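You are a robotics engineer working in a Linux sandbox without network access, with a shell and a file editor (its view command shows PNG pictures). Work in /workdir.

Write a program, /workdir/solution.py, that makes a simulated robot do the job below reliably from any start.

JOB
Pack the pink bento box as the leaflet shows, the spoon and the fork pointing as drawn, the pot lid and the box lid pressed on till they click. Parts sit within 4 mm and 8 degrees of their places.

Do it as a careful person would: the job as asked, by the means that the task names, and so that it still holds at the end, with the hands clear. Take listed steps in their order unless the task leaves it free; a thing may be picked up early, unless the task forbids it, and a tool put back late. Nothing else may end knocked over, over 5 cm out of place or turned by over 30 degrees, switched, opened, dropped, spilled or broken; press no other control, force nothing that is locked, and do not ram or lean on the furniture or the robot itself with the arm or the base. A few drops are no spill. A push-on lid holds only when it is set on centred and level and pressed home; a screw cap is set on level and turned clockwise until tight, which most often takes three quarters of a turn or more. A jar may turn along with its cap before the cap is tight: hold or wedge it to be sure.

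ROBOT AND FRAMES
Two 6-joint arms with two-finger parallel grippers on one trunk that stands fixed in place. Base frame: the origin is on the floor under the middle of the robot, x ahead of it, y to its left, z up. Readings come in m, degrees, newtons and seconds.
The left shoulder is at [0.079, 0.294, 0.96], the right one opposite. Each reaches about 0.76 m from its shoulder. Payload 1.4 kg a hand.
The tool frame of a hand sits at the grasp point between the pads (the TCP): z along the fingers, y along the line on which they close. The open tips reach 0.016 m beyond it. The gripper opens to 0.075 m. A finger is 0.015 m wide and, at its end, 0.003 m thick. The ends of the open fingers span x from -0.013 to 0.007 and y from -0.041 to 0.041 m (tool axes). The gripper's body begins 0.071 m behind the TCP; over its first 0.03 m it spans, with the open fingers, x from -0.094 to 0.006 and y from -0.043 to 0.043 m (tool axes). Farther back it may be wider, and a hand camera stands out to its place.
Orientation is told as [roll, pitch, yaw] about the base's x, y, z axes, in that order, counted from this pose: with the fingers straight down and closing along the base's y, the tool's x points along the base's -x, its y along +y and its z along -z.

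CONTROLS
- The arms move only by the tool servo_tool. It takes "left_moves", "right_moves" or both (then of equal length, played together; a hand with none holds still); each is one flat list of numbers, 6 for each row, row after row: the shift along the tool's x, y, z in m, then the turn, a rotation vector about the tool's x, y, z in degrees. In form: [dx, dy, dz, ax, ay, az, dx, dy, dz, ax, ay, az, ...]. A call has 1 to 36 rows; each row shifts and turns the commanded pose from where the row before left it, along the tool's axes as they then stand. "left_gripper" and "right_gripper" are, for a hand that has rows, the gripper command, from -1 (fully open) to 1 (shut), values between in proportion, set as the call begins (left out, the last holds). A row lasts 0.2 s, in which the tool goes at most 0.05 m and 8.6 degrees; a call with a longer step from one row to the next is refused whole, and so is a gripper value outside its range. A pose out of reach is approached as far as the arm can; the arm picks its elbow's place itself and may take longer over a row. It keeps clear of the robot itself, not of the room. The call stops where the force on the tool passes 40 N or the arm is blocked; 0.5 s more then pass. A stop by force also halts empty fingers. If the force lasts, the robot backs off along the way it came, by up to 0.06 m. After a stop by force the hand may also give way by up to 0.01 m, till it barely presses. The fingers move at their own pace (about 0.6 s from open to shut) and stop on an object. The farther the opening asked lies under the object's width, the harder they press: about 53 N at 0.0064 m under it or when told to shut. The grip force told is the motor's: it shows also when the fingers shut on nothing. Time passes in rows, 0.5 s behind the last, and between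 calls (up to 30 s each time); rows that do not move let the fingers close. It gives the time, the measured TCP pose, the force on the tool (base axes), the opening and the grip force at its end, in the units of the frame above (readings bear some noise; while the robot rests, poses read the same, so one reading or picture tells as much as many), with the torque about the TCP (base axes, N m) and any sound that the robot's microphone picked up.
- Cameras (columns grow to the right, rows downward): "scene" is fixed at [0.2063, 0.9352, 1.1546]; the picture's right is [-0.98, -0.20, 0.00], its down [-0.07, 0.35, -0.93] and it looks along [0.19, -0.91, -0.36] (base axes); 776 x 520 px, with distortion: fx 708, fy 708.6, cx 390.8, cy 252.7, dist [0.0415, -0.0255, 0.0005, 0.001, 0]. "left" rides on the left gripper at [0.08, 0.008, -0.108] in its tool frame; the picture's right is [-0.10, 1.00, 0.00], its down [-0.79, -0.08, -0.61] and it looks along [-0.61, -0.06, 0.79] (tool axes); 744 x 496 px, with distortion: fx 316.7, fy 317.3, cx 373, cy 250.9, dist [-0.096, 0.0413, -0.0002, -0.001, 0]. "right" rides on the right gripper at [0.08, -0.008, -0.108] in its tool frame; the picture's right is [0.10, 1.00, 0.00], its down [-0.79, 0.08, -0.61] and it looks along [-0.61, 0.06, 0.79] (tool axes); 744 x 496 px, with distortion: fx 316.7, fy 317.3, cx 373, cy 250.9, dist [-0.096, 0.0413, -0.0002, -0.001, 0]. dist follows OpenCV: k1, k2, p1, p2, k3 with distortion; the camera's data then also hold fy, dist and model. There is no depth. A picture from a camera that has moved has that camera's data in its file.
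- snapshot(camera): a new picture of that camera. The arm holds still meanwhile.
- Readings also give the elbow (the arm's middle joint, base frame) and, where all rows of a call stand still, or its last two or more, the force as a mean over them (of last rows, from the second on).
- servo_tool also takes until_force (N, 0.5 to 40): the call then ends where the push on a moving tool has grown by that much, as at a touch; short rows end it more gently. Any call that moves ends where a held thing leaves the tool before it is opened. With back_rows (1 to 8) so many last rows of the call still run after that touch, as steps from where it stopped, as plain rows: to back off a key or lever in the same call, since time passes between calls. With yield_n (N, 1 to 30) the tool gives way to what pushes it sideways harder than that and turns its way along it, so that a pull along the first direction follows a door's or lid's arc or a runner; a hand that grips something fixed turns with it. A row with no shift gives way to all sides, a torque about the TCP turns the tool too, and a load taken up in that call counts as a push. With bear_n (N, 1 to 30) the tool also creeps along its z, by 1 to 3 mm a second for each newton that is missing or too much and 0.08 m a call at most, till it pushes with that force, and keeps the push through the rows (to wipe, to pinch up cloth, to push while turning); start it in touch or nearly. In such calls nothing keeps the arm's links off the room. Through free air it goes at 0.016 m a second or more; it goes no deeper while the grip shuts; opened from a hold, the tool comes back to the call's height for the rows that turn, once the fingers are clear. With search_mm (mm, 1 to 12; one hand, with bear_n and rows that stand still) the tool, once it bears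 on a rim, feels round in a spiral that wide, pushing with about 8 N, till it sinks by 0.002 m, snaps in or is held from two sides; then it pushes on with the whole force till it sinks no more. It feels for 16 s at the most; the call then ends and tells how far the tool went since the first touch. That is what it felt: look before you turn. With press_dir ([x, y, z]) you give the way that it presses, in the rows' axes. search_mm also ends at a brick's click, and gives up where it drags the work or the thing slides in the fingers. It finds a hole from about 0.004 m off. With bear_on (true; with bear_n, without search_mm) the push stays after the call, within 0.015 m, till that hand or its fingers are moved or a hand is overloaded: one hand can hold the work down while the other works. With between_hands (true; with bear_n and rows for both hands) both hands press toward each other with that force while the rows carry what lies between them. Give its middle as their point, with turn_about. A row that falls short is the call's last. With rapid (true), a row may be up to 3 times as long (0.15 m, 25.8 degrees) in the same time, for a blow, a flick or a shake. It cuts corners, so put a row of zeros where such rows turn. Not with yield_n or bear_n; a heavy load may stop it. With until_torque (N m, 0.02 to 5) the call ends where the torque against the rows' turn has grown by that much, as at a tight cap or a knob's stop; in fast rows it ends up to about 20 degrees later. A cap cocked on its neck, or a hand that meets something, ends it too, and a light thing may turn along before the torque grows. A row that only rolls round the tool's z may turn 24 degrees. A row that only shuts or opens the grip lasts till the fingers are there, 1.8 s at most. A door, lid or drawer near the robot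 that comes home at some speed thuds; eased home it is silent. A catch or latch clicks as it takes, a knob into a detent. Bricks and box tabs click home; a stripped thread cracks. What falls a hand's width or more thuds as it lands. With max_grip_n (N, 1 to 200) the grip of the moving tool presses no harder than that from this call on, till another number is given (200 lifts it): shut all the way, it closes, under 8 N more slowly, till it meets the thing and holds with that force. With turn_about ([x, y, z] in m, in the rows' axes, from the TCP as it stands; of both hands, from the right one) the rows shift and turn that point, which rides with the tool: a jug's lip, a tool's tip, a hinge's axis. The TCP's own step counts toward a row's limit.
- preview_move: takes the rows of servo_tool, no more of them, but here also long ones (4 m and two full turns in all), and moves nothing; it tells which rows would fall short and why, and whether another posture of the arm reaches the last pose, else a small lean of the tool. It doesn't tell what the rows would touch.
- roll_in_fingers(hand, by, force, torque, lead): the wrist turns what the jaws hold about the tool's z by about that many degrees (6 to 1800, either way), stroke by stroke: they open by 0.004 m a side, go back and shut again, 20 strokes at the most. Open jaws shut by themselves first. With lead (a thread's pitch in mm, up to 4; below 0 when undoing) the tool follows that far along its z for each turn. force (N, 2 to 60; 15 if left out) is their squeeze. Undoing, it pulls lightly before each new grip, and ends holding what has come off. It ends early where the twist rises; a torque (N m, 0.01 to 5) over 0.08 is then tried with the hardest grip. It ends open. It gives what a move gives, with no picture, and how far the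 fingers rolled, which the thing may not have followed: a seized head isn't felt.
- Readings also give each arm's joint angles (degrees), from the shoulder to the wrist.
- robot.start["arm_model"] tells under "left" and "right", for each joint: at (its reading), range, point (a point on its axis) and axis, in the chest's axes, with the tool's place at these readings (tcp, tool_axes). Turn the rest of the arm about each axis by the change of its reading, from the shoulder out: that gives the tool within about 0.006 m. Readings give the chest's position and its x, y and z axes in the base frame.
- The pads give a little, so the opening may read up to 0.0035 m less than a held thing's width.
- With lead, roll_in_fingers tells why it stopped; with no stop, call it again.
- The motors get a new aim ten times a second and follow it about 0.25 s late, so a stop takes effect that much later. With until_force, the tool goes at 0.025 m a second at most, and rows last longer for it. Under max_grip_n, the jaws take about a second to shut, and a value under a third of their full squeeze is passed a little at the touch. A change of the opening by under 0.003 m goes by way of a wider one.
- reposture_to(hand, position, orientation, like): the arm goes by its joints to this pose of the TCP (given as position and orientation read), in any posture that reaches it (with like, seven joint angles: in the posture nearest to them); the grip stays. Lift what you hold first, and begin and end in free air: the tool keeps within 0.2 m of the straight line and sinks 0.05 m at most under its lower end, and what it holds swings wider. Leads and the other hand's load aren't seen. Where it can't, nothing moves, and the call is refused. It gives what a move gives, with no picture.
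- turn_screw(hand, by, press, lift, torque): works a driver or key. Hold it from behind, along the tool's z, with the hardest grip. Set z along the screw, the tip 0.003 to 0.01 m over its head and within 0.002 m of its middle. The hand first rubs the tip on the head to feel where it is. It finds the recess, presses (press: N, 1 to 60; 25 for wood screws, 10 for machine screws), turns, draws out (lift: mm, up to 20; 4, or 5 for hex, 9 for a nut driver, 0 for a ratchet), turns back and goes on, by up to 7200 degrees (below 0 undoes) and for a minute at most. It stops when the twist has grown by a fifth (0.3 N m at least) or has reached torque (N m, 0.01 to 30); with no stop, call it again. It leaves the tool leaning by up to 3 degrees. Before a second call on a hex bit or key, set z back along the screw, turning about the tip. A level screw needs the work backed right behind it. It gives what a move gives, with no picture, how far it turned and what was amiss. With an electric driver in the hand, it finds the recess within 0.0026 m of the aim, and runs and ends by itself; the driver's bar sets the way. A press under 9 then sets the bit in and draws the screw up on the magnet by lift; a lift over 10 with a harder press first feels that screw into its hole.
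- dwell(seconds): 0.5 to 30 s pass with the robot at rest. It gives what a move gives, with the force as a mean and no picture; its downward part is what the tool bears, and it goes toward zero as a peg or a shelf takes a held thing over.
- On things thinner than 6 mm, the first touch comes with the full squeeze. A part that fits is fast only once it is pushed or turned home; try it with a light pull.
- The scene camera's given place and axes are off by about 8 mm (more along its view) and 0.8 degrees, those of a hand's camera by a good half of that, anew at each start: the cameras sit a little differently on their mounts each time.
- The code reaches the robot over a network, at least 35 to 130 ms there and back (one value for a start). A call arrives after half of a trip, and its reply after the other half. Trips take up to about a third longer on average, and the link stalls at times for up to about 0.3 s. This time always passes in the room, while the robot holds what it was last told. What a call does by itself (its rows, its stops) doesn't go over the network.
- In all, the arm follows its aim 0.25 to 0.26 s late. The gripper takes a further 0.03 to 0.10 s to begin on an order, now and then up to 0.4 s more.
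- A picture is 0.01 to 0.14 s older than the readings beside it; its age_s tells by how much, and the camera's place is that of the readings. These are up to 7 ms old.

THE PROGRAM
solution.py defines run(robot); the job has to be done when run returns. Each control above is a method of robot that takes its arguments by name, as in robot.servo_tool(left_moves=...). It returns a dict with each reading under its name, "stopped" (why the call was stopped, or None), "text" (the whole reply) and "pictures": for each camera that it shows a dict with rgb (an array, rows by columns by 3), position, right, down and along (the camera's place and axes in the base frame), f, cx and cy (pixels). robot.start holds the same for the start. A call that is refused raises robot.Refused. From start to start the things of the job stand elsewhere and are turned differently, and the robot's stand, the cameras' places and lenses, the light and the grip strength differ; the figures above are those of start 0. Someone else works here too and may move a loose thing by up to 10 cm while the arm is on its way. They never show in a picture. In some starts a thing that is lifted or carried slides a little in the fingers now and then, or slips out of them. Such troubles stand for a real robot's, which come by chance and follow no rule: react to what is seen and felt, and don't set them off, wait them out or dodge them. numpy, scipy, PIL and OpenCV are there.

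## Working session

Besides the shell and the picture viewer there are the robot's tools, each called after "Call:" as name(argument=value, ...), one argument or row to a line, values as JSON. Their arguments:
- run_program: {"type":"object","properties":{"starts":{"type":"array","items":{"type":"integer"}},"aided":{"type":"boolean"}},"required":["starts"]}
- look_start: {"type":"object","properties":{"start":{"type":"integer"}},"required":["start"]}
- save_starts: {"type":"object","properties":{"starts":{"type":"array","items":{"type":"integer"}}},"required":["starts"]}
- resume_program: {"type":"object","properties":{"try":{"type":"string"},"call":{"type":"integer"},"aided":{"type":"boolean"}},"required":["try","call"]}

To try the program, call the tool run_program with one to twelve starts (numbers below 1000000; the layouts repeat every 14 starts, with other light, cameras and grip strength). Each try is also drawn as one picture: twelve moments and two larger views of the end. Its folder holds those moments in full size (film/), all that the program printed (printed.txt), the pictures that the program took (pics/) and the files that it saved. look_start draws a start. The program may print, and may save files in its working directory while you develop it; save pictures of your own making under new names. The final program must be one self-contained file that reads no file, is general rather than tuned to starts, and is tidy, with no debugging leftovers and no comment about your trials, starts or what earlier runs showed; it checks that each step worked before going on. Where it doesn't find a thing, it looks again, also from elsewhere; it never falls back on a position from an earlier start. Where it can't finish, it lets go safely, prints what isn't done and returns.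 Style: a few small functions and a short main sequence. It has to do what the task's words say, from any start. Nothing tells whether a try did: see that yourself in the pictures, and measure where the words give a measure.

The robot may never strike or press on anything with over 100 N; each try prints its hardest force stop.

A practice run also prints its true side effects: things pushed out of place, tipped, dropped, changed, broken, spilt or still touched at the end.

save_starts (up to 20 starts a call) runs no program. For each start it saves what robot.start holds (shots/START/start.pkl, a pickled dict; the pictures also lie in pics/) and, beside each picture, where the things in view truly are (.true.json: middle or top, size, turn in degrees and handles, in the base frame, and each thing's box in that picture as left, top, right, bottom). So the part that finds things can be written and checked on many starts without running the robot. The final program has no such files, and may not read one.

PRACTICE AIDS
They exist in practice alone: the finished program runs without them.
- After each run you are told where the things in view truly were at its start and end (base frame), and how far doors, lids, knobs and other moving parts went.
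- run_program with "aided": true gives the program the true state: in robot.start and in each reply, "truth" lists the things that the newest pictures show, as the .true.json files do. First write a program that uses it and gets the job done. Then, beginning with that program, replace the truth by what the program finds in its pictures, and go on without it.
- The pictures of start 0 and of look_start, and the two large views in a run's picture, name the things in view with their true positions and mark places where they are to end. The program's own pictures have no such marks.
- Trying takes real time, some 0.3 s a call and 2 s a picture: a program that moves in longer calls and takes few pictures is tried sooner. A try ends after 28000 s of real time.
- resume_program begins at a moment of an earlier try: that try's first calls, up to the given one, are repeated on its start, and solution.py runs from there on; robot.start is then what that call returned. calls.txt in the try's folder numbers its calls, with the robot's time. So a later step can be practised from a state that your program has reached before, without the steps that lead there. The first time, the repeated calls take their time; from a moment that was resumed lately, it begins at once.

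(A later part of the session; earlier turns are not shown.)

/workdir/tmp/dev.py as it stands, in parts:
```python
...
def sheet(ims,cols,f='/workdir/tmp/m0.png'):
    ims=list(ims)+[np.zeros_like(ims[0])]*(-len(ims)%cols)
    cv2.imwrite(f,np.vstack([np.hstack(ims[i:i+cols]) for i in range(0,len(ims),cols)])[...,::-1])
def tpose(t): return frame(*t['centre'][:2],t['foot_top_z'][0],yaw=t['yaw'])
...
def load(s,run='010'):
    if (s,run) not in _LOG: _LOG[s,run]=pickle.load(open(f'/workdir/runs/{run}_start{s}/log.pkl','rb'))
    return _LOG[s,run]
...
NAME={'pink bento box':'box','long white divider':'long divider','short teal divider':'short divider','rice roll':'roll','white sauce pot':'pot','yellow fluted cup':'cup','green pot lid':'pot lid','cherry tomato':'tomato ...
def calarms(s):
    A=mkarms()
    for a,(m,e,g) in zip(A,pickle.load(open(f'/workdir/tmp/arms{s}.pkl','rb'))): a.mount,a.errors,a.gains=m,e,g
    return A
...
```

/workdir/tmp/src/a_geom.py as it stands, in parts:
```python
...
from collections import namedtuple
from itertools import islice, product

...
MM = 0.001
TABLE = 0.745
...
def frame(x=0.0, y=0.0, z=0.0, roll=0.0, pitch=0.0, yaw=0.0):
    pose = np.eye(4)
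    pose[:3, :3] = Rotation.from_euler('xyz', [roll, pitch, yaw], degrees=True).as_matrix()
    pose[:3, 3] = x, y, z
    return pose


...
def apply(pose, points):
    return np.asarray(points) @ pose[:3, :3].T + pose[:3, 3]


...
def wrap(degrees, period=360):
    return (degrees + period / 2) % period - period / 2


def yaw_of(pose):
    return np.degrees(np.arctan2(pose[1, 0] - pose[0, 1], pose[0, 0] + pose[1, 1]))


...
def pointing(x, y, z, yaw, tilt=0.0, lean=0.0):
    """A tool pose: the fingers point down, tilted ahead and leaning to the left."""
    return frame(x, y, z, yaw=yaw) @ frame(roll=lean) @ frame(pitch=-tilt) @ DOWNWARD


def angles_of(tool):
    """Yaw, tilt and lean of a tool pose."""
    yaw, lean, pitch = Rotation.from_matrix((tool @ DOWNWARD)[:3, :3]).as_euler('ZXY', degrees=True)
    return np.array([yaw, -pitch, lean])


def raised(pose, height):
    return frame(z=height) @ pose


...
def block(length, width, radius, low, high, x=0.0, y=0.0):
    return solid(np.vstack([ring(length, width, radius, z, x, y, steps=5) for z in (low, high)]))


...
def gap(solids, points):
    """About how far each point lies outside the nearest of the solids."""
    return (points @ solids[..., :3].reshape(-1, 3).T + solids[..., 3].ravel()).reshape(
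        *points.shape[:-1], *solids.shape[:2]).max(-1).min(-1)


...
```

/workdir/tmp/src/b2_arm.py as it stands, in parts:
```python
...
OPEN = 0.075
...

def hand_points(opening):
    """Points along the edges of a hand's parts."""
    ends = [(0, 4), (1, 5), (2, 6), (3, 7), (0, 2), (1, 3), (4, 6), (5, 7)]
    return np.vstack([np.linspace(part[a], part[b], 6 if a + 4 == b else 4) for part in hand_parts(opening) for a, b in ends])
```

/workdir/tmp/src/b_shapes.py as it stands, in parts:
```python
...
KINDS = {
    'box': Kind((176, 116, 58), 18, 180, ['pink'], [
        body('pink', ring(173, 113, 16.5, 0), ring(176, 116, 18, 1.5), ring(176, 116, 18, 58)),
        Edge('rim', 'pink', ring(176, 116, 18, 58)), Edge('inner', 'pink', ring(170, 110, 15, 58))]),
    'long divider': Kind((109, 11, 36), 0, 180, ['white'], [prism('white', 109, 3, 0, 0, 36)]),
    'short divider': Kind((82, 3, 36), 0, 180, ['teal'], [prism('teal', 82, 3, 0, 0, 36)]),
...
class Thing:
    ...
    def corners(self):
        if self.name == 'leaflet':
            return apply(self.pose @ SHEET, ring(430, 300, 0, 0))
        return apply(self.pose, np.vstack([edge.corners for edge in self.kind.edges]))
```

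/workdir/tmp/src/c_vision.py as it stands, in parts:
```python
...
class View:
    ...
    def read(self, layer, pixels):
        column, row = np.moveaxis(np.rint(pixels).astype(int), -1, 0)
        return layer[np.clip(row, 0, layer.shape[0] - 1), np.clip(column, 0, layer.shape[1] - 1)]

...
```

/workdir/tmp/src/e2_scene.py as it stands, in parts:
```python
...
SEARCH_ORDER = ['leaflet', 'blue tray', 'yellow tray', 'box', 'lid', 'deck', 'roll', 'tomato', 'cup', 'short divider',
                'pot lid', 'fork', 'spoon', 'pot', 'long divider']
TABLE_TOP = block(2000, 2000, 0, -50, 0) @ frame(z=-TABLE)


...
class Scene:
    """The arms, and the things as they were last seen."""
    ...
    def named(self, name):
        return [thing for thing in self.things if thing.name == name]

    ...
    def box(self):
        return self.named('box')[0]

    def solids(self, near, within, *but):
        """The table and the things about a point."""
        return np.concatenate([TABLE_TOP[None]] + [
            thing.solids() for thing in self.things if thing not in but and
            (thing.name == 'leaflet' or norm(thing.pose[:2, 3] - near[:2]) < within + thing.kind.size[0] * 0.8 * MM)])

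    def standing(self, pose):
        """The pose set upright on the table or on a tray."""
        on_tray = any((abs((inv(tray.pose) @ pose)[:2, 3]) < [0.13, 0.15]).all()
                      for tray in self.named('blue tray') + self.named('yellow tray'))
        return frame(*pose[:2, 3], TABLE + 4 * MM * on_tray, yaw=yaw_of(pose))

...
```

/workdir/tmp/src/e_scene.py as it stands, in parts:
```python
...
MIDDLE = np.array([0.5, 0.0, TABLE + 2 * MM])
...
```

View /workdir/start0/pics/000_scene.png

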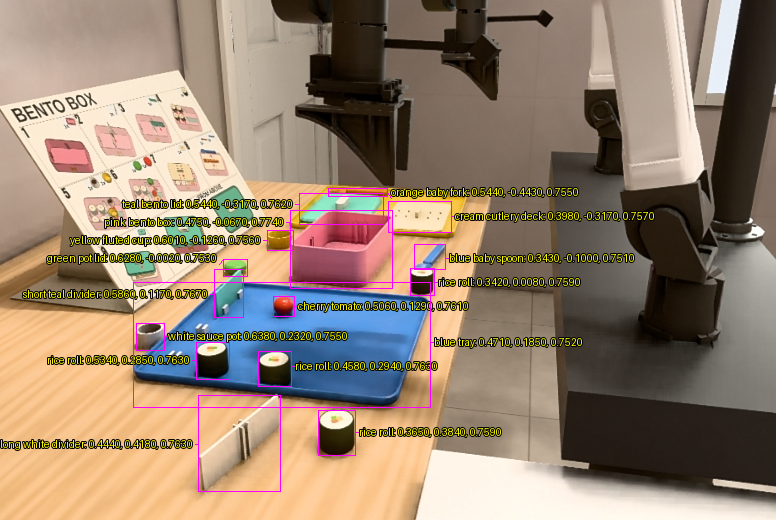

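```bash
cd /workdir; ls runs/012_start20 runs/012_start20/pics | head -40; python - <<'E'
import json,glob
for f in glob.glob('/workdir/shots/0/pics/*scene*.true.json')+glob.glob('/workdir/shots/0/*scene*.true.json'):
    d=json.load(open(f))
    for t in (d if isinstance(d,list) else d.get('things',d)): print({k:v for k,v in t.items() if k not in('box','bbox','picture_box')})
E
```

```text
runs/012_start20:
calls.txt
film
film.png
log.pkl
pics
printed.txt
solution.py

runs/012_start20/pics:
000_left.json
000_left.png
000_right.json
000_right.png
000_scene.json
000_scene.png
004_left.json
004_left.png
006_left.json
006_left.png
009_left.json
009_left.png
011_left.json
011_left.png
014_left.json
014_left.png
019_right.json
019_right.png
021_right.json
021_right.png
024_right.json
024_right.png
026_right.json
026_right.png
029_right.json
029_right.png
{'name': 'pink bento box', 'centre': [0.475, -0.067, 0.774], 'size': [0.176, 0.116, 0.058], 'yaw': 86.0, 'tilt': 0, 'foot_top_z': [0.745, 0.803]}
{'name': 'long white divider', 'centre': [0.444, 0.418, 0.763], 'size': [0.109, 0.011, 0.036], 'yaw': -107.0, 'tilt': 0, 'foot_top_z': [0.745, 0.781]}
{'name': 'short teal divider', 'centre': [0.586, 0.117, 0.767], 'size': [0.082, 0.003, 0.036], 'yaw': -90.0, 'tilt': 0, 'foot_top_z': [0.749, 0.785]}
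{'name': 'rice roll', 'centre': [0.534, 0.285, 0.763], 'size': [0.034, 0.034, 0.028], 'yaw': -167.0, 'tilt': 0, 'foot_top_z': [0.749, 0.777]}
{'name': 'rice roll', 'centre': [0.342, 0.008, 0.759], 'size': [0.034, 0.034, 0.028], 'yaw': -5.0, 'tilt': 0, 'foot_top_z': [0.745, 0.773]}
{'name': 'rice roll', 'centre': [0.458, 0.294, 0.763], 'size': [0.034, 0.034, 0.028], 'yaw': 10.0, 'tilt': 0, 'foot_top_z': [0.749, 0.777]}
{'name': 'rice roll', 'centre': [0.365, 0.384, 0.759], 'size': [0.034, 0.034, 0.028], 'yaw': -59.0, 'tilt': 0, 'foot_top_z': [0.745, 0.773]}
{'name': 'yellow fluted cup', 'centre': [0.601, -0.126, 0.756], 'size': [0.044, 0.044, 0.022], 'yaw': 22.0, 'tilt': 0, 'foot_top_z': [0.745, 0.767]}
{'name': 'cherry tomato', 'centre': [0.506, 0.129, 0.761], 'size': [0.027, 0.027, 0.024], 'yaw': -4.0, 'tilt': 0, 'foot_top_z': [0.749, 0.772]}
{'name': 'white sauce pot', 'centre': [0.638, 0.232, 0.755], 'size': [0.032, 0.032, 0.021], 'yaw': 171.0, 'tilt': 0, 'foot_top_z': [0.745, 0.766]}
{'name': 'cream cutlery deck', 'centre': [0.398, -0.317, 0.757], 'size': [0.168, 0.108, 0.017], 'yaw': -90.0, 'tilt': 0, 'foot_top_z': [0.749, 0.766]}
{'name': 'blue baby spoon', 'centre': [0.343, -0.1, 0.751], 'size': [0.123, 0.026, 0.012], 'yaw': -99.0, 'tilt': 0, 'foot_top_z': [0.745, 0.757]}
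{'name': 'orange baby fork', 'centre': [0.544, -0.443, 0.755], 'size': [0.122, 0.022, 0.012], 'yaw': -180.0, 'tilt': 0, 'foot_top_z': [0.749, 0.76]}
{'name': 'green pot lid', 'centre': [0.628, -0.002, 0.753], 'size': [0.034, 0.034, 0.016], 'yaw': 130.0, 'tilt': 0, 'foot_top_z': [0.745, 0.761]}
{'name': 'teal bento lid', 'centre': [0.544, -0.317, 0.762], 'size': [0.185, 0.125, 0.027], 'yaw': -90.0, 'tilt': 0, 'foot_top_z': [0.749, 0.776]}
{'name': 'blue tray', 'centre': [0.471, 0.185, 0.752], 'size': [0.26, 0.3, 0.014], 'yaw': -90.0, 'tilt': 0, 'foot_top_z': [0.745, 0.759]}
```

```bash
cd /workdir/tmp; rm -f m0.png; cat > t2.py <<'E'
from dev import *
L=load(14)
print([(i,l['tag'],l['cam']) for i,l in enumerate(L)])
print(L[0].keys())
E
python t2.py; python - <<'E'
import json,glob,numpy as np
N={'pink bento box':'box','long white divider':'long','short teal divider':'short','rice roll':'roll','white sauce pot':'pot','yellow fluted cup':'cup','green pot lid':'plid','cherry tomato':'tom','cream cutlery deck':'deck','orange baby fork':'fork','blue baby spoon':'spoon','teal bento lid':'lid','blue tray':'btray','yellow tray':'ytray','bento box leaflet':'leaflet'}
for s in range(14):
    T={}
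    for f in glob.glob(f'/workdir/shots/{s}/pics/*.true.json')+glob.glob(f'/workdir/shots/{s}/*.true.json'):
        d=json.load(open(f))
        for t in (d if isinstance(d,list) else d.get('things',d)): T[N[t['name']],tuple(t['centre'])]=t
    print(s,'; '.join(f"{k[0]} {t['centre'][0]*1e3:.0f},{t['centre'][1]*1e3:.0f}"+(f"/{t['yaw']:.0f}" if k[0] in('box','long','short','deck','lid','fork','spoon') else '') for k,t in sorted(T.items())))
E
```

```text
[(0, 'start', 'left'), (1, 'start', 'right'), (2, 'survey', 'left'), (3, 'survey', 'left'), (4, 'survey', 'left'), (5, 'survey', 'left'), (6, 'survey', 'right'), (7, 'survey', 'right'), (8, 'survey', 'right'), (9, 'survey', 'right'), (10, 'long white divider', 'left'), (11, 'rice roll', 'left'), (12, 'rice roll', 'left'), (13, 'rice roll', 'left'), (14, 'white sauce pot', 'left'), (15, 'cherry tomato', 'left'), (16, 'short teal divider', 'left'), (17, 'rice roll', 'left'), (18, 'pink bento box', 'left'), (19, 'pink bento box', 'left'), (20, 'pink bento box', 'left'), (21, 'pink bento box', 'left'), (22, 'orange baby fork', 'right'), (23, 'cream cutlery deck', 'right'), (24, 'teal bento lid', 'right'), (25, 'yellow fluted cup', 'right'), (26, 'blue baby spoon', 'right'), (27, 'pink bento box', 'right'), (28, 'pink bento box', 'right'), (29, 'pink bento box', 'right'), (30, 'pink bento box', 'right'), (31, 'green pot lid', 'right')]
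dict_keys(['tag', 'cam', 'pic', 'read', 'truth'])
0 box 475,-67/86; btray 471,185; cup 601,-126; deck 398,-317/-90; fork 544,-443/-180; lid 544,-317/-90; long 444,418/-107; plid 628,-2; pot 638,232; roll 342,8; roll 365,384; roll 458,294; roll 534,285; short 586,117/-90; spoon 343,-100/-99; tom 506,129
1 box 521,71/38; btray 471,335; cup 466,558; deck 404,-160/-87; fork 555,-279/-177; lid 550,-153/-87; long 690,357/66; plid 380,558; pot 300,354; roll 300,285; roll 346,41; roll 543,309; roll 545,242; short 586,267/-90; spoon 409,-286/-177; tom 446,331
2 box 394,-86/58; cup 467,413; deck 398,-317/-90; fork 544,-443/-180; lid 544,-317/-90; long 683,183/-6; plid 697,252; pot 373,373; roll 445,185; roll 492,278; roll 590,27; roll 593,-76; short 586,117/-90; spoon 398,-443/-180; tom 545,112; ytray 471,-345
3 box 501,-90/147; btray 471,185; cup 534,88; deck 398,-317/-90; fork 634,-481/-159; lid 544,-317/-90; long 669,192/-99; plid 405,364; pot 495,371; roll 321,362; roll 506,161; roll 506,292; roll 568,394; short 586,117/-90; spoon 398,-443/-180; tom 341,-141
4 box 507,64/86; cup 395,112; deck 398,-167/-90; fork 582,-347/-10; lid 544,-167/-90; long 698,408/-83; plid 474,400; pot 317,513; roll 353,37; roll 365,265; roll 420,510; roll 530,412; short 586,267/-90; spoon 398,-293/-180; tom 617,85; ytray 471,-195
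5 box 577,-98/85; cup 697,175; deck 448,-317/-90; fork 594,-443/-180; lid 594,-317/-90; long 473,227/98; plid 501,71; pot 344,75; roll 401,279; roll 417,-123; roll 538,192; roll 550,379; short 636,117/-90; spoon 448,-443/-180; tom 720,257; ytray 521,-345
6 box 529,-64/-157; cup 334,391; deck 398,-317/-90; fork 534,-497/179; lid 544,-317/-90; long 520,375/-155; plid 426,370; pot 667,187; roll 350,197; roll 365,-161; roll 436,76; roll 525,129; short 586,117/-90; spoon 345,-486/2; tom 593,234; ytray 471,-345
7 box 563,-43/75; btray 471,235; cup 713,322; deck 398,-267/-90; fork 544,-393/-180; lid 544,-267/-90; long 432,59/56; plid 676,237; pot 303,291; roll 356,413; roll 479,248; roll 516,322; roll 549,165; short 586,167/-90; spoon 344,-457/-176; tom 428,253
8 box 372,-49/90; btray 421,235; cup 481,448; deck 348,-267/-90; fork 246,-396/-81; lid 494,-267/-90; long 634,257/-147; plid 231,219; pot 402,427; roll 272,66; roll 469,144; roll 520,80; roll 669,352; short 536,167/-90; spoon 348,-393/-180; tom 374,80
9 box 537,-69/16; btray 471,185; cup 328,-141; deck 407,-289/-93; fork 547,-421/178; lid 553,-295/-93; long 453,201/53; plid 358,-5; pot 473,401; roll 413,389; roll 477,109; roll 533,221; roll 719,302; short 586,117/-90; spoon 401,-415/178; tom 339,379
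10 box 487,12/-93; btray 471,285; cup 301,231; deck 400,-216/-87; fork 553,-334/-177; lid 546,-208/-87; long 465,261/-48; plid 315,-29; pot 377,335; roll 347,445; roll 359,43; roll 526,394; roll 635,453; short 586,217/-90; spoon 407,-342/-177; tom 584,111
11 box 427,-11/-91; btray 421,235; cup 282,-48; deck 364,-247/-90; fork 510,-373/-180; lid 510,-247/-90; long 610,256/-132; plid 301,204; pot 488,191; roll 249,238; roll 275,58; roll 460,339; roll 503,425; short 536,167/-90; spoon 364,-373/-180; tom 467,244
12 box 472,-20/-177; btray 457,231; cup 618,-87; deck 409,-243/-90; fork 554,-370/180; lid 555,-244/-90; long 679,216/158; plid 360,311; pot 773,288; roll 418,185; roll 456,301; roll 482,136; roll 555,339; short 571,161/-91; spoon 408,-369/180; tom 494,195
13 box 422,26/-83; cup 288,39; deck 341,-196/-88; fork 492,-316/-178; lid 487,-190/-88; long 601,452/152; plid 482,255; pot 507,383; roll 251,196; roll 348,393; roll 387,464; roll 473,317; short 536,217/-90; spoon 336,-387/1; tom 530,64; ytray 415,-221
```

```bash
cd /workdir/tmp; rm -f m0.png; cat > t2.py <<'E'
from dev import *
L=load(14)
sheet([np.ascontiguousarray(L[i]['pic']['rgb'][::-1,::-1]) for i in (10,16,19,23,24,28)],2)
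E
python t2.py
```

```text
(no output)
```

View /workdir/tmp/m0.png

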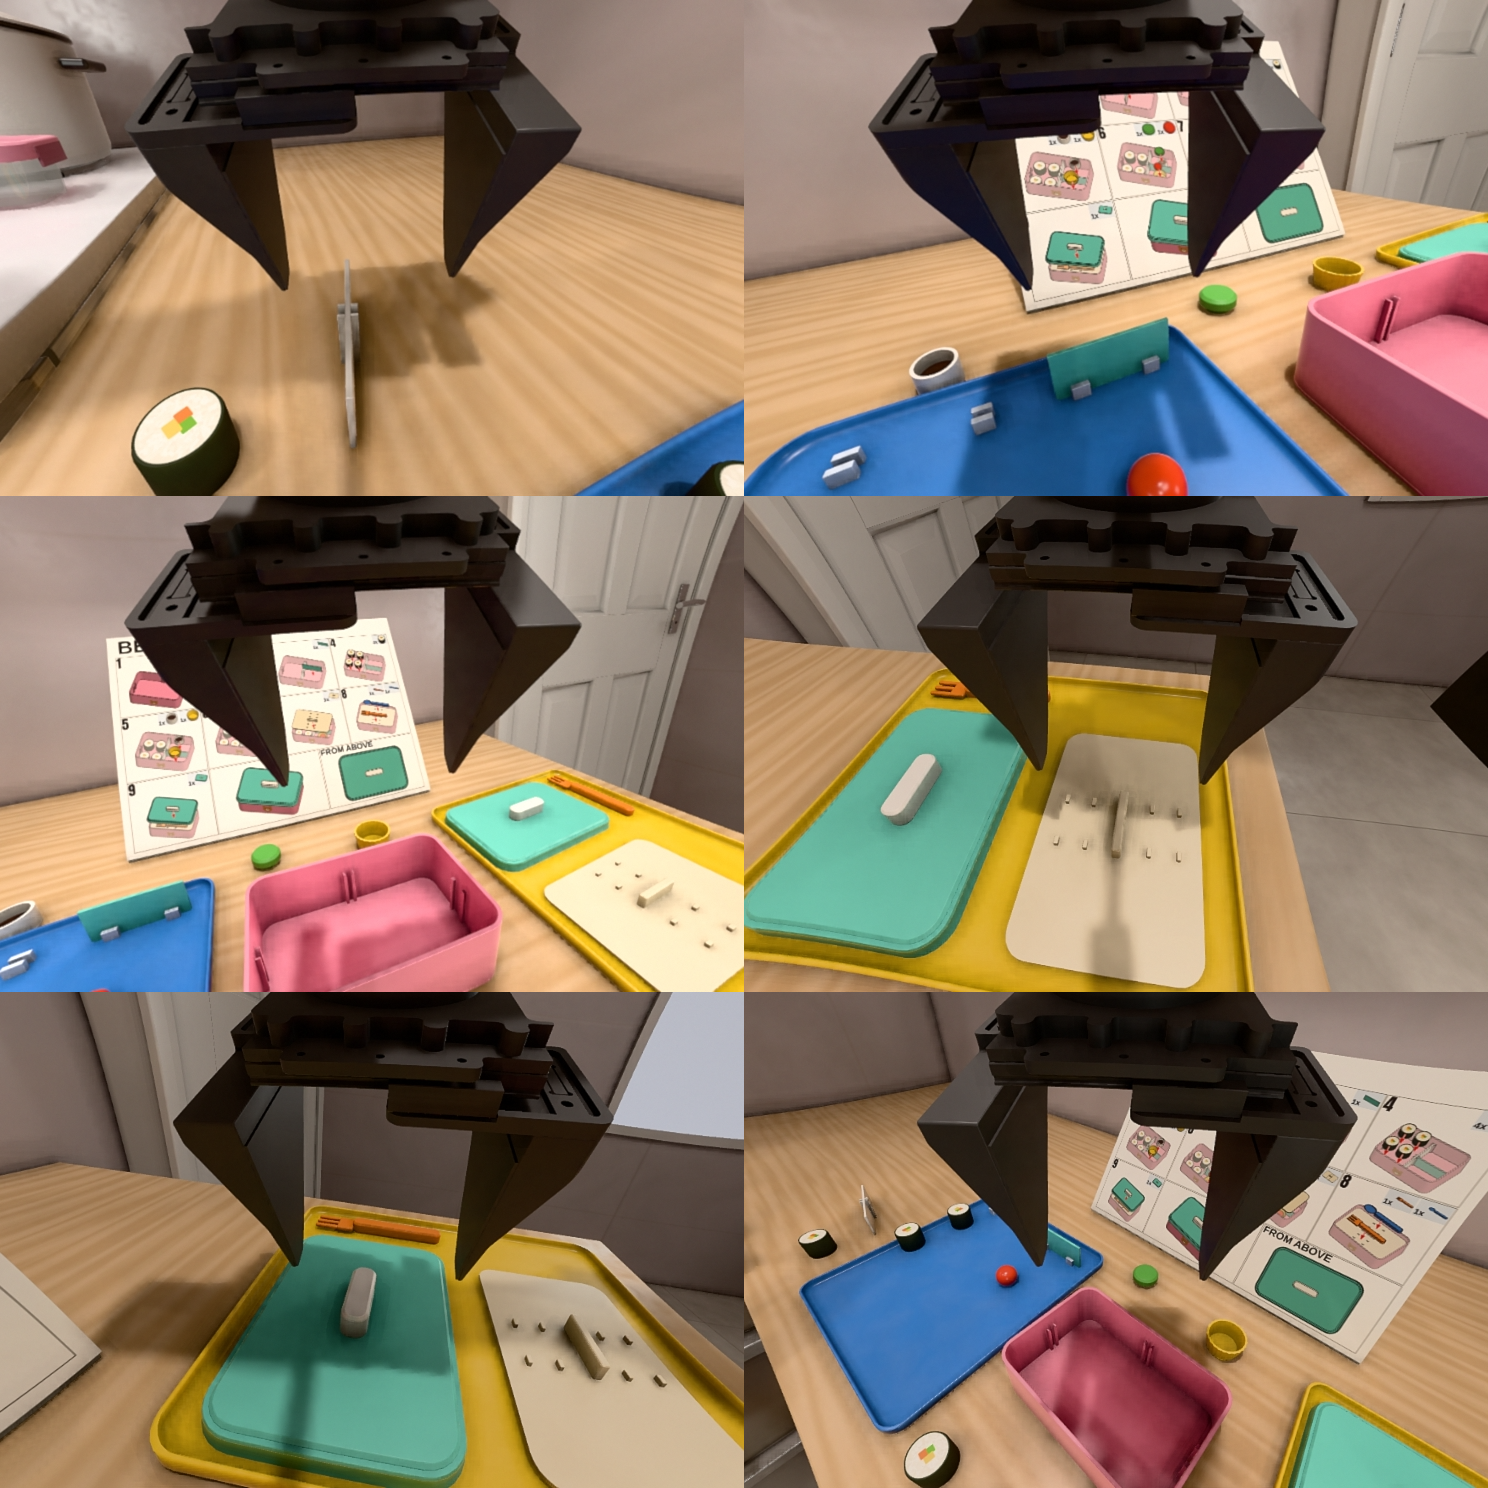

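```bash
cd /workdir/tmp; cat > src/f_plan.py <<'E'


# ---------------------------------------------------------------- planning

HOVER = 0.06
# How a thing is held: width in mm, grip in N, how far the closing fingers may twist it,
# and spots for the fingertips in its frame (x, y, z in mm, heading)
Hold = namedtuple('Hold', 'width force twist spots')
HOLDS = {
    'box': Hold(3, 40, 0, [(0, 56.5, 43, 0), (0, -56.5, 43, 0), (86.5, 0, 43, 90), (-86.5, 0, 43, 90)]),
    'long divider': Hold(3, 40, 50, [(18, 0, 22, 0), (-18, 0, 22, 0)]),
    'short divider': Hold(3, 40, 30, [(0, 0, 22, 0)]),
    'roll': Hold(34, 10, 0, [(0, 0, 15, 0)]),
    'pot': Hold(32, 15, 0, [(0, 0, 8, 0)]),
    'cup': Hold(43, 10, 0, [(0, 0, 11, 0)]),
    'pot lid': Hold(34, 20, 0, [(0, 0, 4, 0)]),
    'tomato': Hold(27, 8, 0, [(0, 0, 6, 0)]),
    'deck': Hold(6, 40, 10, [(0, 0, 5, 0)]),
    'fork': Hold(14, 25, 20, [(0, 0, 2.5, 0)]),
    'spoon': Hold(14, 25, 20, [(0, 0, 2.5, 0)]),
    'lid': Hold(16, 40, 10, [(0, 0, 14.5, 0)]),
}
# A way to hold a thing that is at a given pose: the tool goes to pose @ turn @ grasp
Way = namedtuple('Way', 'cost arm grasp turn opening')
Move = namedtuple('Move', 'cost pick place')


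def grasps(name):
    """Tool poses in the thing's frame, each with its spot and its cost."""
    for (x, y, z, heading), back, tilt in product(HOLDS[name].spots, (0, 180), range(0, 61, 5)):
        if KINDS[name].period or not back:
            rise = 4 * np.cos(np.radians(tilt)) + 6.8 * np.sin(np.radians(tilt))
            grasp = pointing(x * MM, y * MM, (z + rise) * MM, heading + back, tilt) @ frame(z=-0.012)
            yield grasp, frame(x * MM, y * MM), ((tilt - 18) / 25) ** 2


def strain(arm, tool, points, solids):
    """How awkward a tool pose is, being near the joints' limits or near other things."""
    slack = arm.slack(tool)
    if slack < 2 or arm.slack(raised(tool, HOVER)) < 0:
        return np.inf
    hand = apply(tool, points)
    room = min(gap(solids, hand).min(), hand[points[:, 2] < -0.04, 2].min() - TABLE - 4 * MM) / MM
    return (max(20 - slack, 0) / 9) ** 2 + (max(8 - room, 0) / 4) ** 2 + 2 / slack + 10 * max(-room, 0)


def ways(scene, thing, pose, picking):
    """For each arm and grasp, the best way to pick the thing up from the pose, or to set it down there."""
    hold, period = HOLDS[thing.name], thing.kind.period
    solids = scene.solids(pose[:3, 3], 0.2, thing)
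    if not period:
        angles = range(0, 360, 10)
    elif picking:
        angles = range(-hold.twist, hold.twist + 1, 5)
    else:
        angles = range(0, 360, 360 if thing.name == 'box' else period)
    margins = (22, 8) if picking else (4,)
    result = []
    for arm, (grasp, spot, cost) in product(scene.arms, grasps(thing.name)):
        options = []
        for angle, margin in product(angles, margins):
            twist = abs(angle) if period and picking else 0
            turn = spot @ frame(yaw=angle) @ inv(spot) if picking else frame(yaw=angle)
            opening = min((hold.width + margin + twist * 0.6) * MM, OPEN)
            extra = (twist / max(hold.twist, 1)) ** 2 * 4 + twist / 10 + 2 * (margin < margins[0])
            options.append(Way(cost + extra + strain(arm, pose @ turn @ grasp, hand_points(opening), solids),
                               arm, grasp, turn, opening))
        result.append(min(options, key=cost_of))
    return result


def cost_of(option):
    return option.cost


def best_move(picks, places):
    return min((Move(pick.cost + place.cost, pick, place) for pick, place in zip(picks, places)), key=cost_of)


def free_poses(scene, thing, yaws, wanted):
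    """Upright poses on the table or a tray with room about them, the best first."""
    others = [other for other in scene.things if other is not thing]
    table = ConvexHull(np.vstack([other.corners()[:, :2] for other in others if other.name != 'leaflet'])).equations
    solids = scene.solids(MIDDLE, 1, thing)
    length, width, _ = thing.kind.size
    rated = []
    for x, y, yaw in product(np.arange(0.3, 0.53, 0.01), np.arange(-0.4, 0.41, 0.01), yaws):
        pose = scene.standing(frame(x, y, yaw=yaw))
        points = apply(pose, [(a * MM, b * MM, 5 * MM) for a in np.linspace(-length / 2, length / 2, length // 15 + 2)
                              for b in np.linspace(-width / 2, width / 2, width // 15 + 2)])
        room = min(gap(solids, points).min(), -(points[:, :2] @ table[:, :2].T + table[:, 2]).max() + 0.02)
        if room > 8 * MM:
            rated.append((norm(pose[:2, 3] - wanted) + abs(wrap(yaw - yaws[0])) * 2 * MM - 3 * min(room, 0.035), pose))
    return [pose for _, pose in sorted(rated, key=lambda item: item[0])]
E
python - <<'E'
import re
p='/workdir/tmp/src/b2_arm.py';s=open(p).read()
s=s[:s.index('def hand_points')]+'''@cache
def hand_points(opening):
    """Points along the edges of a hand's parts, closest together near the fingertips."""
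    ends = [(0, 4), (1, 5), (2, 6), (3, 7), (0, 2), (1, 3), (4, 6), (5, 7)]
    return np.vstack([np.linspace(part[a], part[b], 14 if i < 4 and a % 2 and a + 4 == b else 5)
                      for i, part in enumerate(hand_parts(opening)) for a, b in ends])
'''
open(p,'w').write(s)
p='/workdir/tmp/src/a_geom.py';s=open(p).read()
s=s.replace("from itertools","from functools import cache\nfrom itertools");open(p,'w').write(s)
p='/workdir/tmp/src/e2_scene.py';s=open(p).read()
s=s.replace("TABLE_TOP = block(2000, 2000, 0, -50, 0) @ frame(z=-TABLE)\n","").replace('"""The table and the things about a point."""','"""The solids of the things about a point."""').replace("[TABLE_TOP[None]] + [","[FAR_AWAY] + [").replace("'pot', 'long divider']\n","'pot', 'long divider']\nFAR_AWAY = block(1, 1, 0, 0, 1)[None]\n")
open(p,'w').write(s)
E
cat >> dev.py <<'E'
class R0: start={}
def truth_scene(s):
    import json
    sc=Scene(R0);T={}
    for f in glob.glob(f'/workdir/shots/{s}/pics/*.true.json')+glob.glob(f'/workdir/shots/{s}/*.true.json'):
        d=json.load(open(f))
        for t in (d if isinstance(d,list) else d.get('things',d)): T[NAME[t['name']],tuple(t['centre'])]=t
    sc.things=[Thing(k[0],tpose(t)) for k,t in sorted(T.items())]
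    sh=sc.named('short divider')[0].pose
    if not sc.named('blue tray'): sc.things.append(Thing('blue tray',frame(sh[0,3]-.115,sh[1,3]+.068,TABLE,yaw=90)))
    if not sc.named('yellow tray'): sc.things.append(Thing('yellow tray',frame(sh[0,3]-.115,sh[1,3]-.462,TABLE,yaw=90)))
    return sc
E
cat > t2.py <<'E'
from dev import *
PL=[('long divider',frame(z=.003,yaw=90)),('short divider',frame(.0433,0,.003))]+[('roll',frame(x*MM,y*MM,.006)) for x in(-63.4,-22.4) for y in(27.4,-27.4)]+[('pot',frame(.0433,.0283,.004)),('cup',frame(.0433,-.0283,.004)),('pot lid',frame(.0433,.0283,.018)),('tomato',frame(.0433,-.0283,.010)),('deck',frame(z=.039)),('fork',frame(0,-.03,.042)),('spoon',frame(0,.03,.042)),('lid',frame(z=.05))]
def d(sc,th,pose,w):
    tool=pose@w.turn@w.grasp;hand=apply(tool,hand_points(w.opening))
    return f"{w.cost:5.1f} ang{angles_of(tool)[:2].round()} tw{yaw_of(w.turn):4.0f} sl{w.arm.slack(tool):3.0f} room{gap(sc.solids(pose[:3,3],.2,th),hand).min()*1e3:5.1f}"
for s in map(int,sys.argv[1:]):
    sc=truth_scene(s);t0=time.time();box=sc.box
    P=free_poses(sc,box,[180,165,195],(.43,0));print('layout',s,'box to',P[0][:2,3],yaw_of(P[0]),time.time()-t0)
    done=[]
    for name,pl in [('box',None)]+PL:
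        t0=time.time();th=[t for t in sc.named(name) if t not in done][0];goal=P[0] if pl is None else box.pose@pl
        a=ways(sc,th,th.pose,True);b=ways(sc,th,goal,False);m=best_move(a,b)
        print(f"{name:13s} {m.pick.arm.name[0]} {m.cost:5.1f} | {d(sc,th,th.pose,m.pick)} | {d(sc,th,goal,m.place)} | {min(w.cost for w in a):.1f} {min(w.cost for w in b):.1f} {time.time()-t0:.0f}s")
        th.pose=goal;done.append(th)
E
export OMP_NUM_THREADS=1 OPENBLAS_NUM_THREADS=1; python t2.py 0 > a.txt & python t2.py 5 > b.txt; wait; cat a.txt b.txt
```

```text
layout 0 box to [ 0.48 -0.03] 180.0 11.298394680023193
box           r   0.1 |   0.1 ang[-4. 20.] tw   0 sl 26 room 30.0 |   0.0 ang[90. 20.] tw   0 sl 50 room 34.6 | 0.0 0.0 2s
long divider  l   0.1 |   0.0 ang[73. 20.] tw   0 sl 54 room 28.9 |   0.1 ang[-90.  20.] tw 180 sl 26 room 14.8 | 0.0 0.1 6s
short divider l   2.5 |   2.0 ang[-80.  35.] tw  10 sl 19 room 13.0 |   0.5 ang[-0. 35.] tw 180 sl 60 room  8.8 | 1.6 0.0 1s
roll          r   3.3 |   0.5 ang[ 5. 35.] tw  10 sl 56 room 11.7 |   2.8 ang[-20.  35.] tw 160 sl 42 room  2.0 | 0.0 2.8 7s
roll          l   3.3 |   0.5 ang[-49.  35.] tw  10 sl 40 room 34.3 |   2.8 ang[20. 35.] tw-160 sl 21 room  2.0 | 0.1 2.8 3s
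roll          l   4.2 |   0.1 ang[-10.  25.] tw -20 sl 54 room  7.3 |   4.1 ang[-10.  25.] tw 170 sl 18 room  0.2 | 0.1 3.7 5s
roll          l   3.8 |   0.1 ang[53. 20.] tw-140 sl 46 room  8.1 |   3.8 ang[10. 20.] tw-170 sl 22 room  0.3 | 0.1 3.8 5s
pot           l   1.3 |   0.7 ang[ 1. 25.] tw-170 sl 15 room  6.6 |   0.6 ang[-90.  25.] tw  90 sl 39 room  5.2 | 0.5 0.6 5s
cup           r   1.5 |   0.2 ang[42. 25.] tw  20 sl 21 room 11.0 |   1.3 ang[100.  25.] tw -80 sl 46 room  3.7 | 0.2 1.3 5s
pot lid       l   7.2 |   5.0 ang[-10.  40.] tw-140 sl 12 room  0.9 |   2.2 ang[-100.   40.] tw  80 sl 48 room  3.2 | 4.5 1.5 4s
tomato        l  73.5 |   0.2 ang[-24.  10.] tw -20 sl 38 room 31.5 |  73.4 ang[-10.  10.] tw 170 sl 35 room -6.1 | 0.0 73.4 6s
deck          r   0.7 |   0.1 ang[-90.  20.] tw   0 sl 23 room 42.3 |   0.6 ang[-0. 20.] tw 180 sl 43 room  5.0 | 0.1 0.6 1s
fork          r   2.8 |   0.8 ang[-0. 20.] tw   0 sl 45 room  4.4 |   2.0 ang[-0. 20.] tw   0 sl 34 room  2.5 | 0.8 2.0 1s
spoon         r   2.0 |   0.0 ang[81. 20.] tw   0 sl 49 room 12.4 |   1.9 ang[-0. 20.] tw   0 sl 49 room  2.5 | 0.0 1.9 4s
lid           r   0.2 |   0.1 ang[-90.  20.] tw   0 sl 23 room 41.8 |   0.1 ang[-0. 20.] tw 180 sl 41 room  8.5 | 0.1 0.1 1s
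layout 5 box to [ 0.44 -0.03] 180.0 11.012526035308838
box           r   0.4 |   0.1 ang[-5. 25.] tw   0 sl 44 room 26.5 |   0.3 ang[90. 25.] tw   0 sl 17 room 68.3 | 0.1 0.0 2s
long divider  l   0.1 |   0.1 ang[-82.  20.] tw   0 sl 37 room 30.3 |   0.1 ang[-90.  20.] tw 180 sl 43 room 14.8 | 0.1 0.0 7s
short divider l   8.3 |   5.8 ang[-70.  45.] tw  20 sl 13 room 13.0 |   2.5 ang[-0. 45.] tw 180 sl 50 room  3.4 | 4.9 0.0 1s
roll          l   3.5 |   0.8 ang[-65.  35.] tw -50 sl 44 room  6.0 |   2.8 ang[-20.  35.] tw 160 sl 43 room  2.0 | 0.3 2.7 5s
roll          r   3.2 |   0.5 ang[82. 35.] tw 170 sl 53 room 13.3 |   2.7 ang[20. 35.] tw-160 sl 59 room  2.0 | 0.0 2.7 8s
roll          l   3.8 |   0.0 ang[-16.  20.] tw-120 sl 51 room 62.3 |   3.8 ang[-10.  20.] tw 170 sl 25 room  0.3 | 0.0 3.7 5s
roll          l   3.8 |   0.0 ang[ 6. 20.] tw 180 sl 49 room 27.3 |   3.7 ang[10. 20.] tw-170 sl 39 room  0.3 | 0.0 3.7 5s
pot           l   0.7 |   0.1 ang[20. 25.] tw-150 sl 52 room  9.6 |   0.6 ang[-90.  25.] tw  90 sl 52 room  5.2 | 0.0 0.6 8s
cup           l  15.9 |   1.8 ang[-15.  40.] tw 120 sl 12 room  7.4 |  14.1 ang[-120.   40.] tw  60 sl 25 room -0.8 | 1.2 1.3 4s
pot lid       l   2.8 |   0.9 ang[-19.  35.] tw  50 sl 70 room  5.4 |   1.9 ang[-100.   35.] tw  80 sl 55 room  3.2 | 0.9 1.5 7s
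tomato        l  76.2 |   1.3 ang[-3. 45.] tw 130 sl 18 room 17.1 |  74.9 ang[-80.  45.] tw 100 sl 54 room -6.1 | 1.3 73.3 4s
deck          r   0.7 |   0.1 ang[-90.  20.] tw   0 sl 23 room 42.3 |   0.6 ang[-0. 20.] tw 180 sl 50 room  5.0 | 0.1 0.6 1s
fork          r   2.9 |   0.9 ang[-0. 20.] tw   0 sl 19 room  4.4 |   1.9 ang[-0. 20.] tw   0 sl 46 room  2.5 | 0.9 1.9 1s
spoon         r   2.8 |   0.8 ang[-0. 15.] tw   0 sl 60 room  4.5 |   1.9 ang[-0. 15.] tw   0 sl 46 room  2.5 | 0.8 1.9 1s
lid           l   inf |   inf ang[-100.   -0.] tw -10 sl-16 room 39.6 |   inf ang[180.  -0.] tw   0 sl-23 room  8.5 | inf 0.0 1s
```

```bash
cd /workdir/tmp; cat > t3.py <<'E'
from dev import *
sc=truth_scene(5);th=sc.named('lid')[0];a=sc.arms[1]
for side in(90,-90):
  for tw in(0,5,10,15,20,25,30):
    print(side,tw,[round(a.slack(pointing(.594,-.317,.77,side-np.sign(side)*tw,t)@frame(z=-.012))) for t in range(0,61,10)])
for side in(90,-90):
  for ln in(5,10,15):
    print(side,'lean',ln,[round(a.slack(pointing(.594,-.317,.77,side,t,-np.sign(side)*ln)@frame(z=-.012))) for t in range(0,61,10)])
for s in range(14,20):
    A=calarms(s);print([np.degrees(a.errors[:6]).round(1) for a in A],[round(A[1].slack(pointing(x,-.317,.77,-90,20)@frame(z=-.012))) for x in(.544,.555)])
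E
python t3.py
```

```text
90 0 [-16, -16, -16, -16, -16, -16, -16]
90 5 [-16, -16, -16, -16, -16, -16, -16]
90 10 [-16, -16, -4, 0, -1, -15, -16]
90 15 [-16, -16, 3, 10, 13, 14, 10]
90 20 [-16, -16, 8, 17, 23, 26, 25]
90 25 [-16, -16, 11, 23, 30, 35, 26]
90 30 [-16, -16, 15, 28, 37, 38, 28]
-90 0 [-16, -16, -16, -16, -16, -16, -16]
-90 5 [-16, -16, -6, -4, -8, -16, -16]
-90 10 [-16, -16, 1, 8, 10, 9, 3]
-90 15 [-16, -16, 6, 15, 21, 23, 23]
-90 20 [-16, -16, 10, 21, 28, 33, 26]
-90 25 [-16, -16, 14, 26, 35, 37, 27]
-90 30 [-16, -16, 17, 31, 41, 39, 30]
90 lean 5 [16, 16, 14, 7, -14, -16, -16]
90 lean 10 [26, 22, 19, 14, 9, -3, -16]
90 lean 15 [26, 22, 19, 14, 8, 1, -16]
-90 lean 5 [13, 16, 16, 13, 6, -16, -16]
-90 lean 10 [29, 26, 23, 19, 14, 7, -16]
-90 lean 15 [30, 26, 23, 18, 13, 7, -3]
[array([-0.6,  0.1, -0.2, -1. ,  2.1, -1.3]), array([ 0.4,  0. , -0.1,  1.9, -0.2, -2.1])] [20, 20]
[array([-0.4,  0.3, -0.4,  3.5,  1.9, -2.1]), array([ 0.4, -0.1, -0.2,  3.3,  0.6,  2.1])] [24, 24]
[array([ 0. ,  0.1, -0.2,  0.7, -1.9, -0.8]), array([ 0.2, -0.1, -0.5,  0.2, -1.2, -0.6])] [22, 22]
[array([ 0.1,  0.4, -0.2, -3.8, -1.5,  1. ]), array([ 0.2,  0.1, -0.4, -1.8, -0.2, -0.4])] [22, 19]
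[array([-0.1, -0.4, -0.2, -1.8,  0.7,  5.1]), array([ 0.7, -0.2, -1.3, -0.9, -1.7,  1.1])] [22, 19]
[array([ 0.7,  0.4, -0.2,  1.1, -2.2,  0.2]), array([-0.2,  0.1, -0.6,  3.6, -0.4,  2. ])] [24, 24]
```

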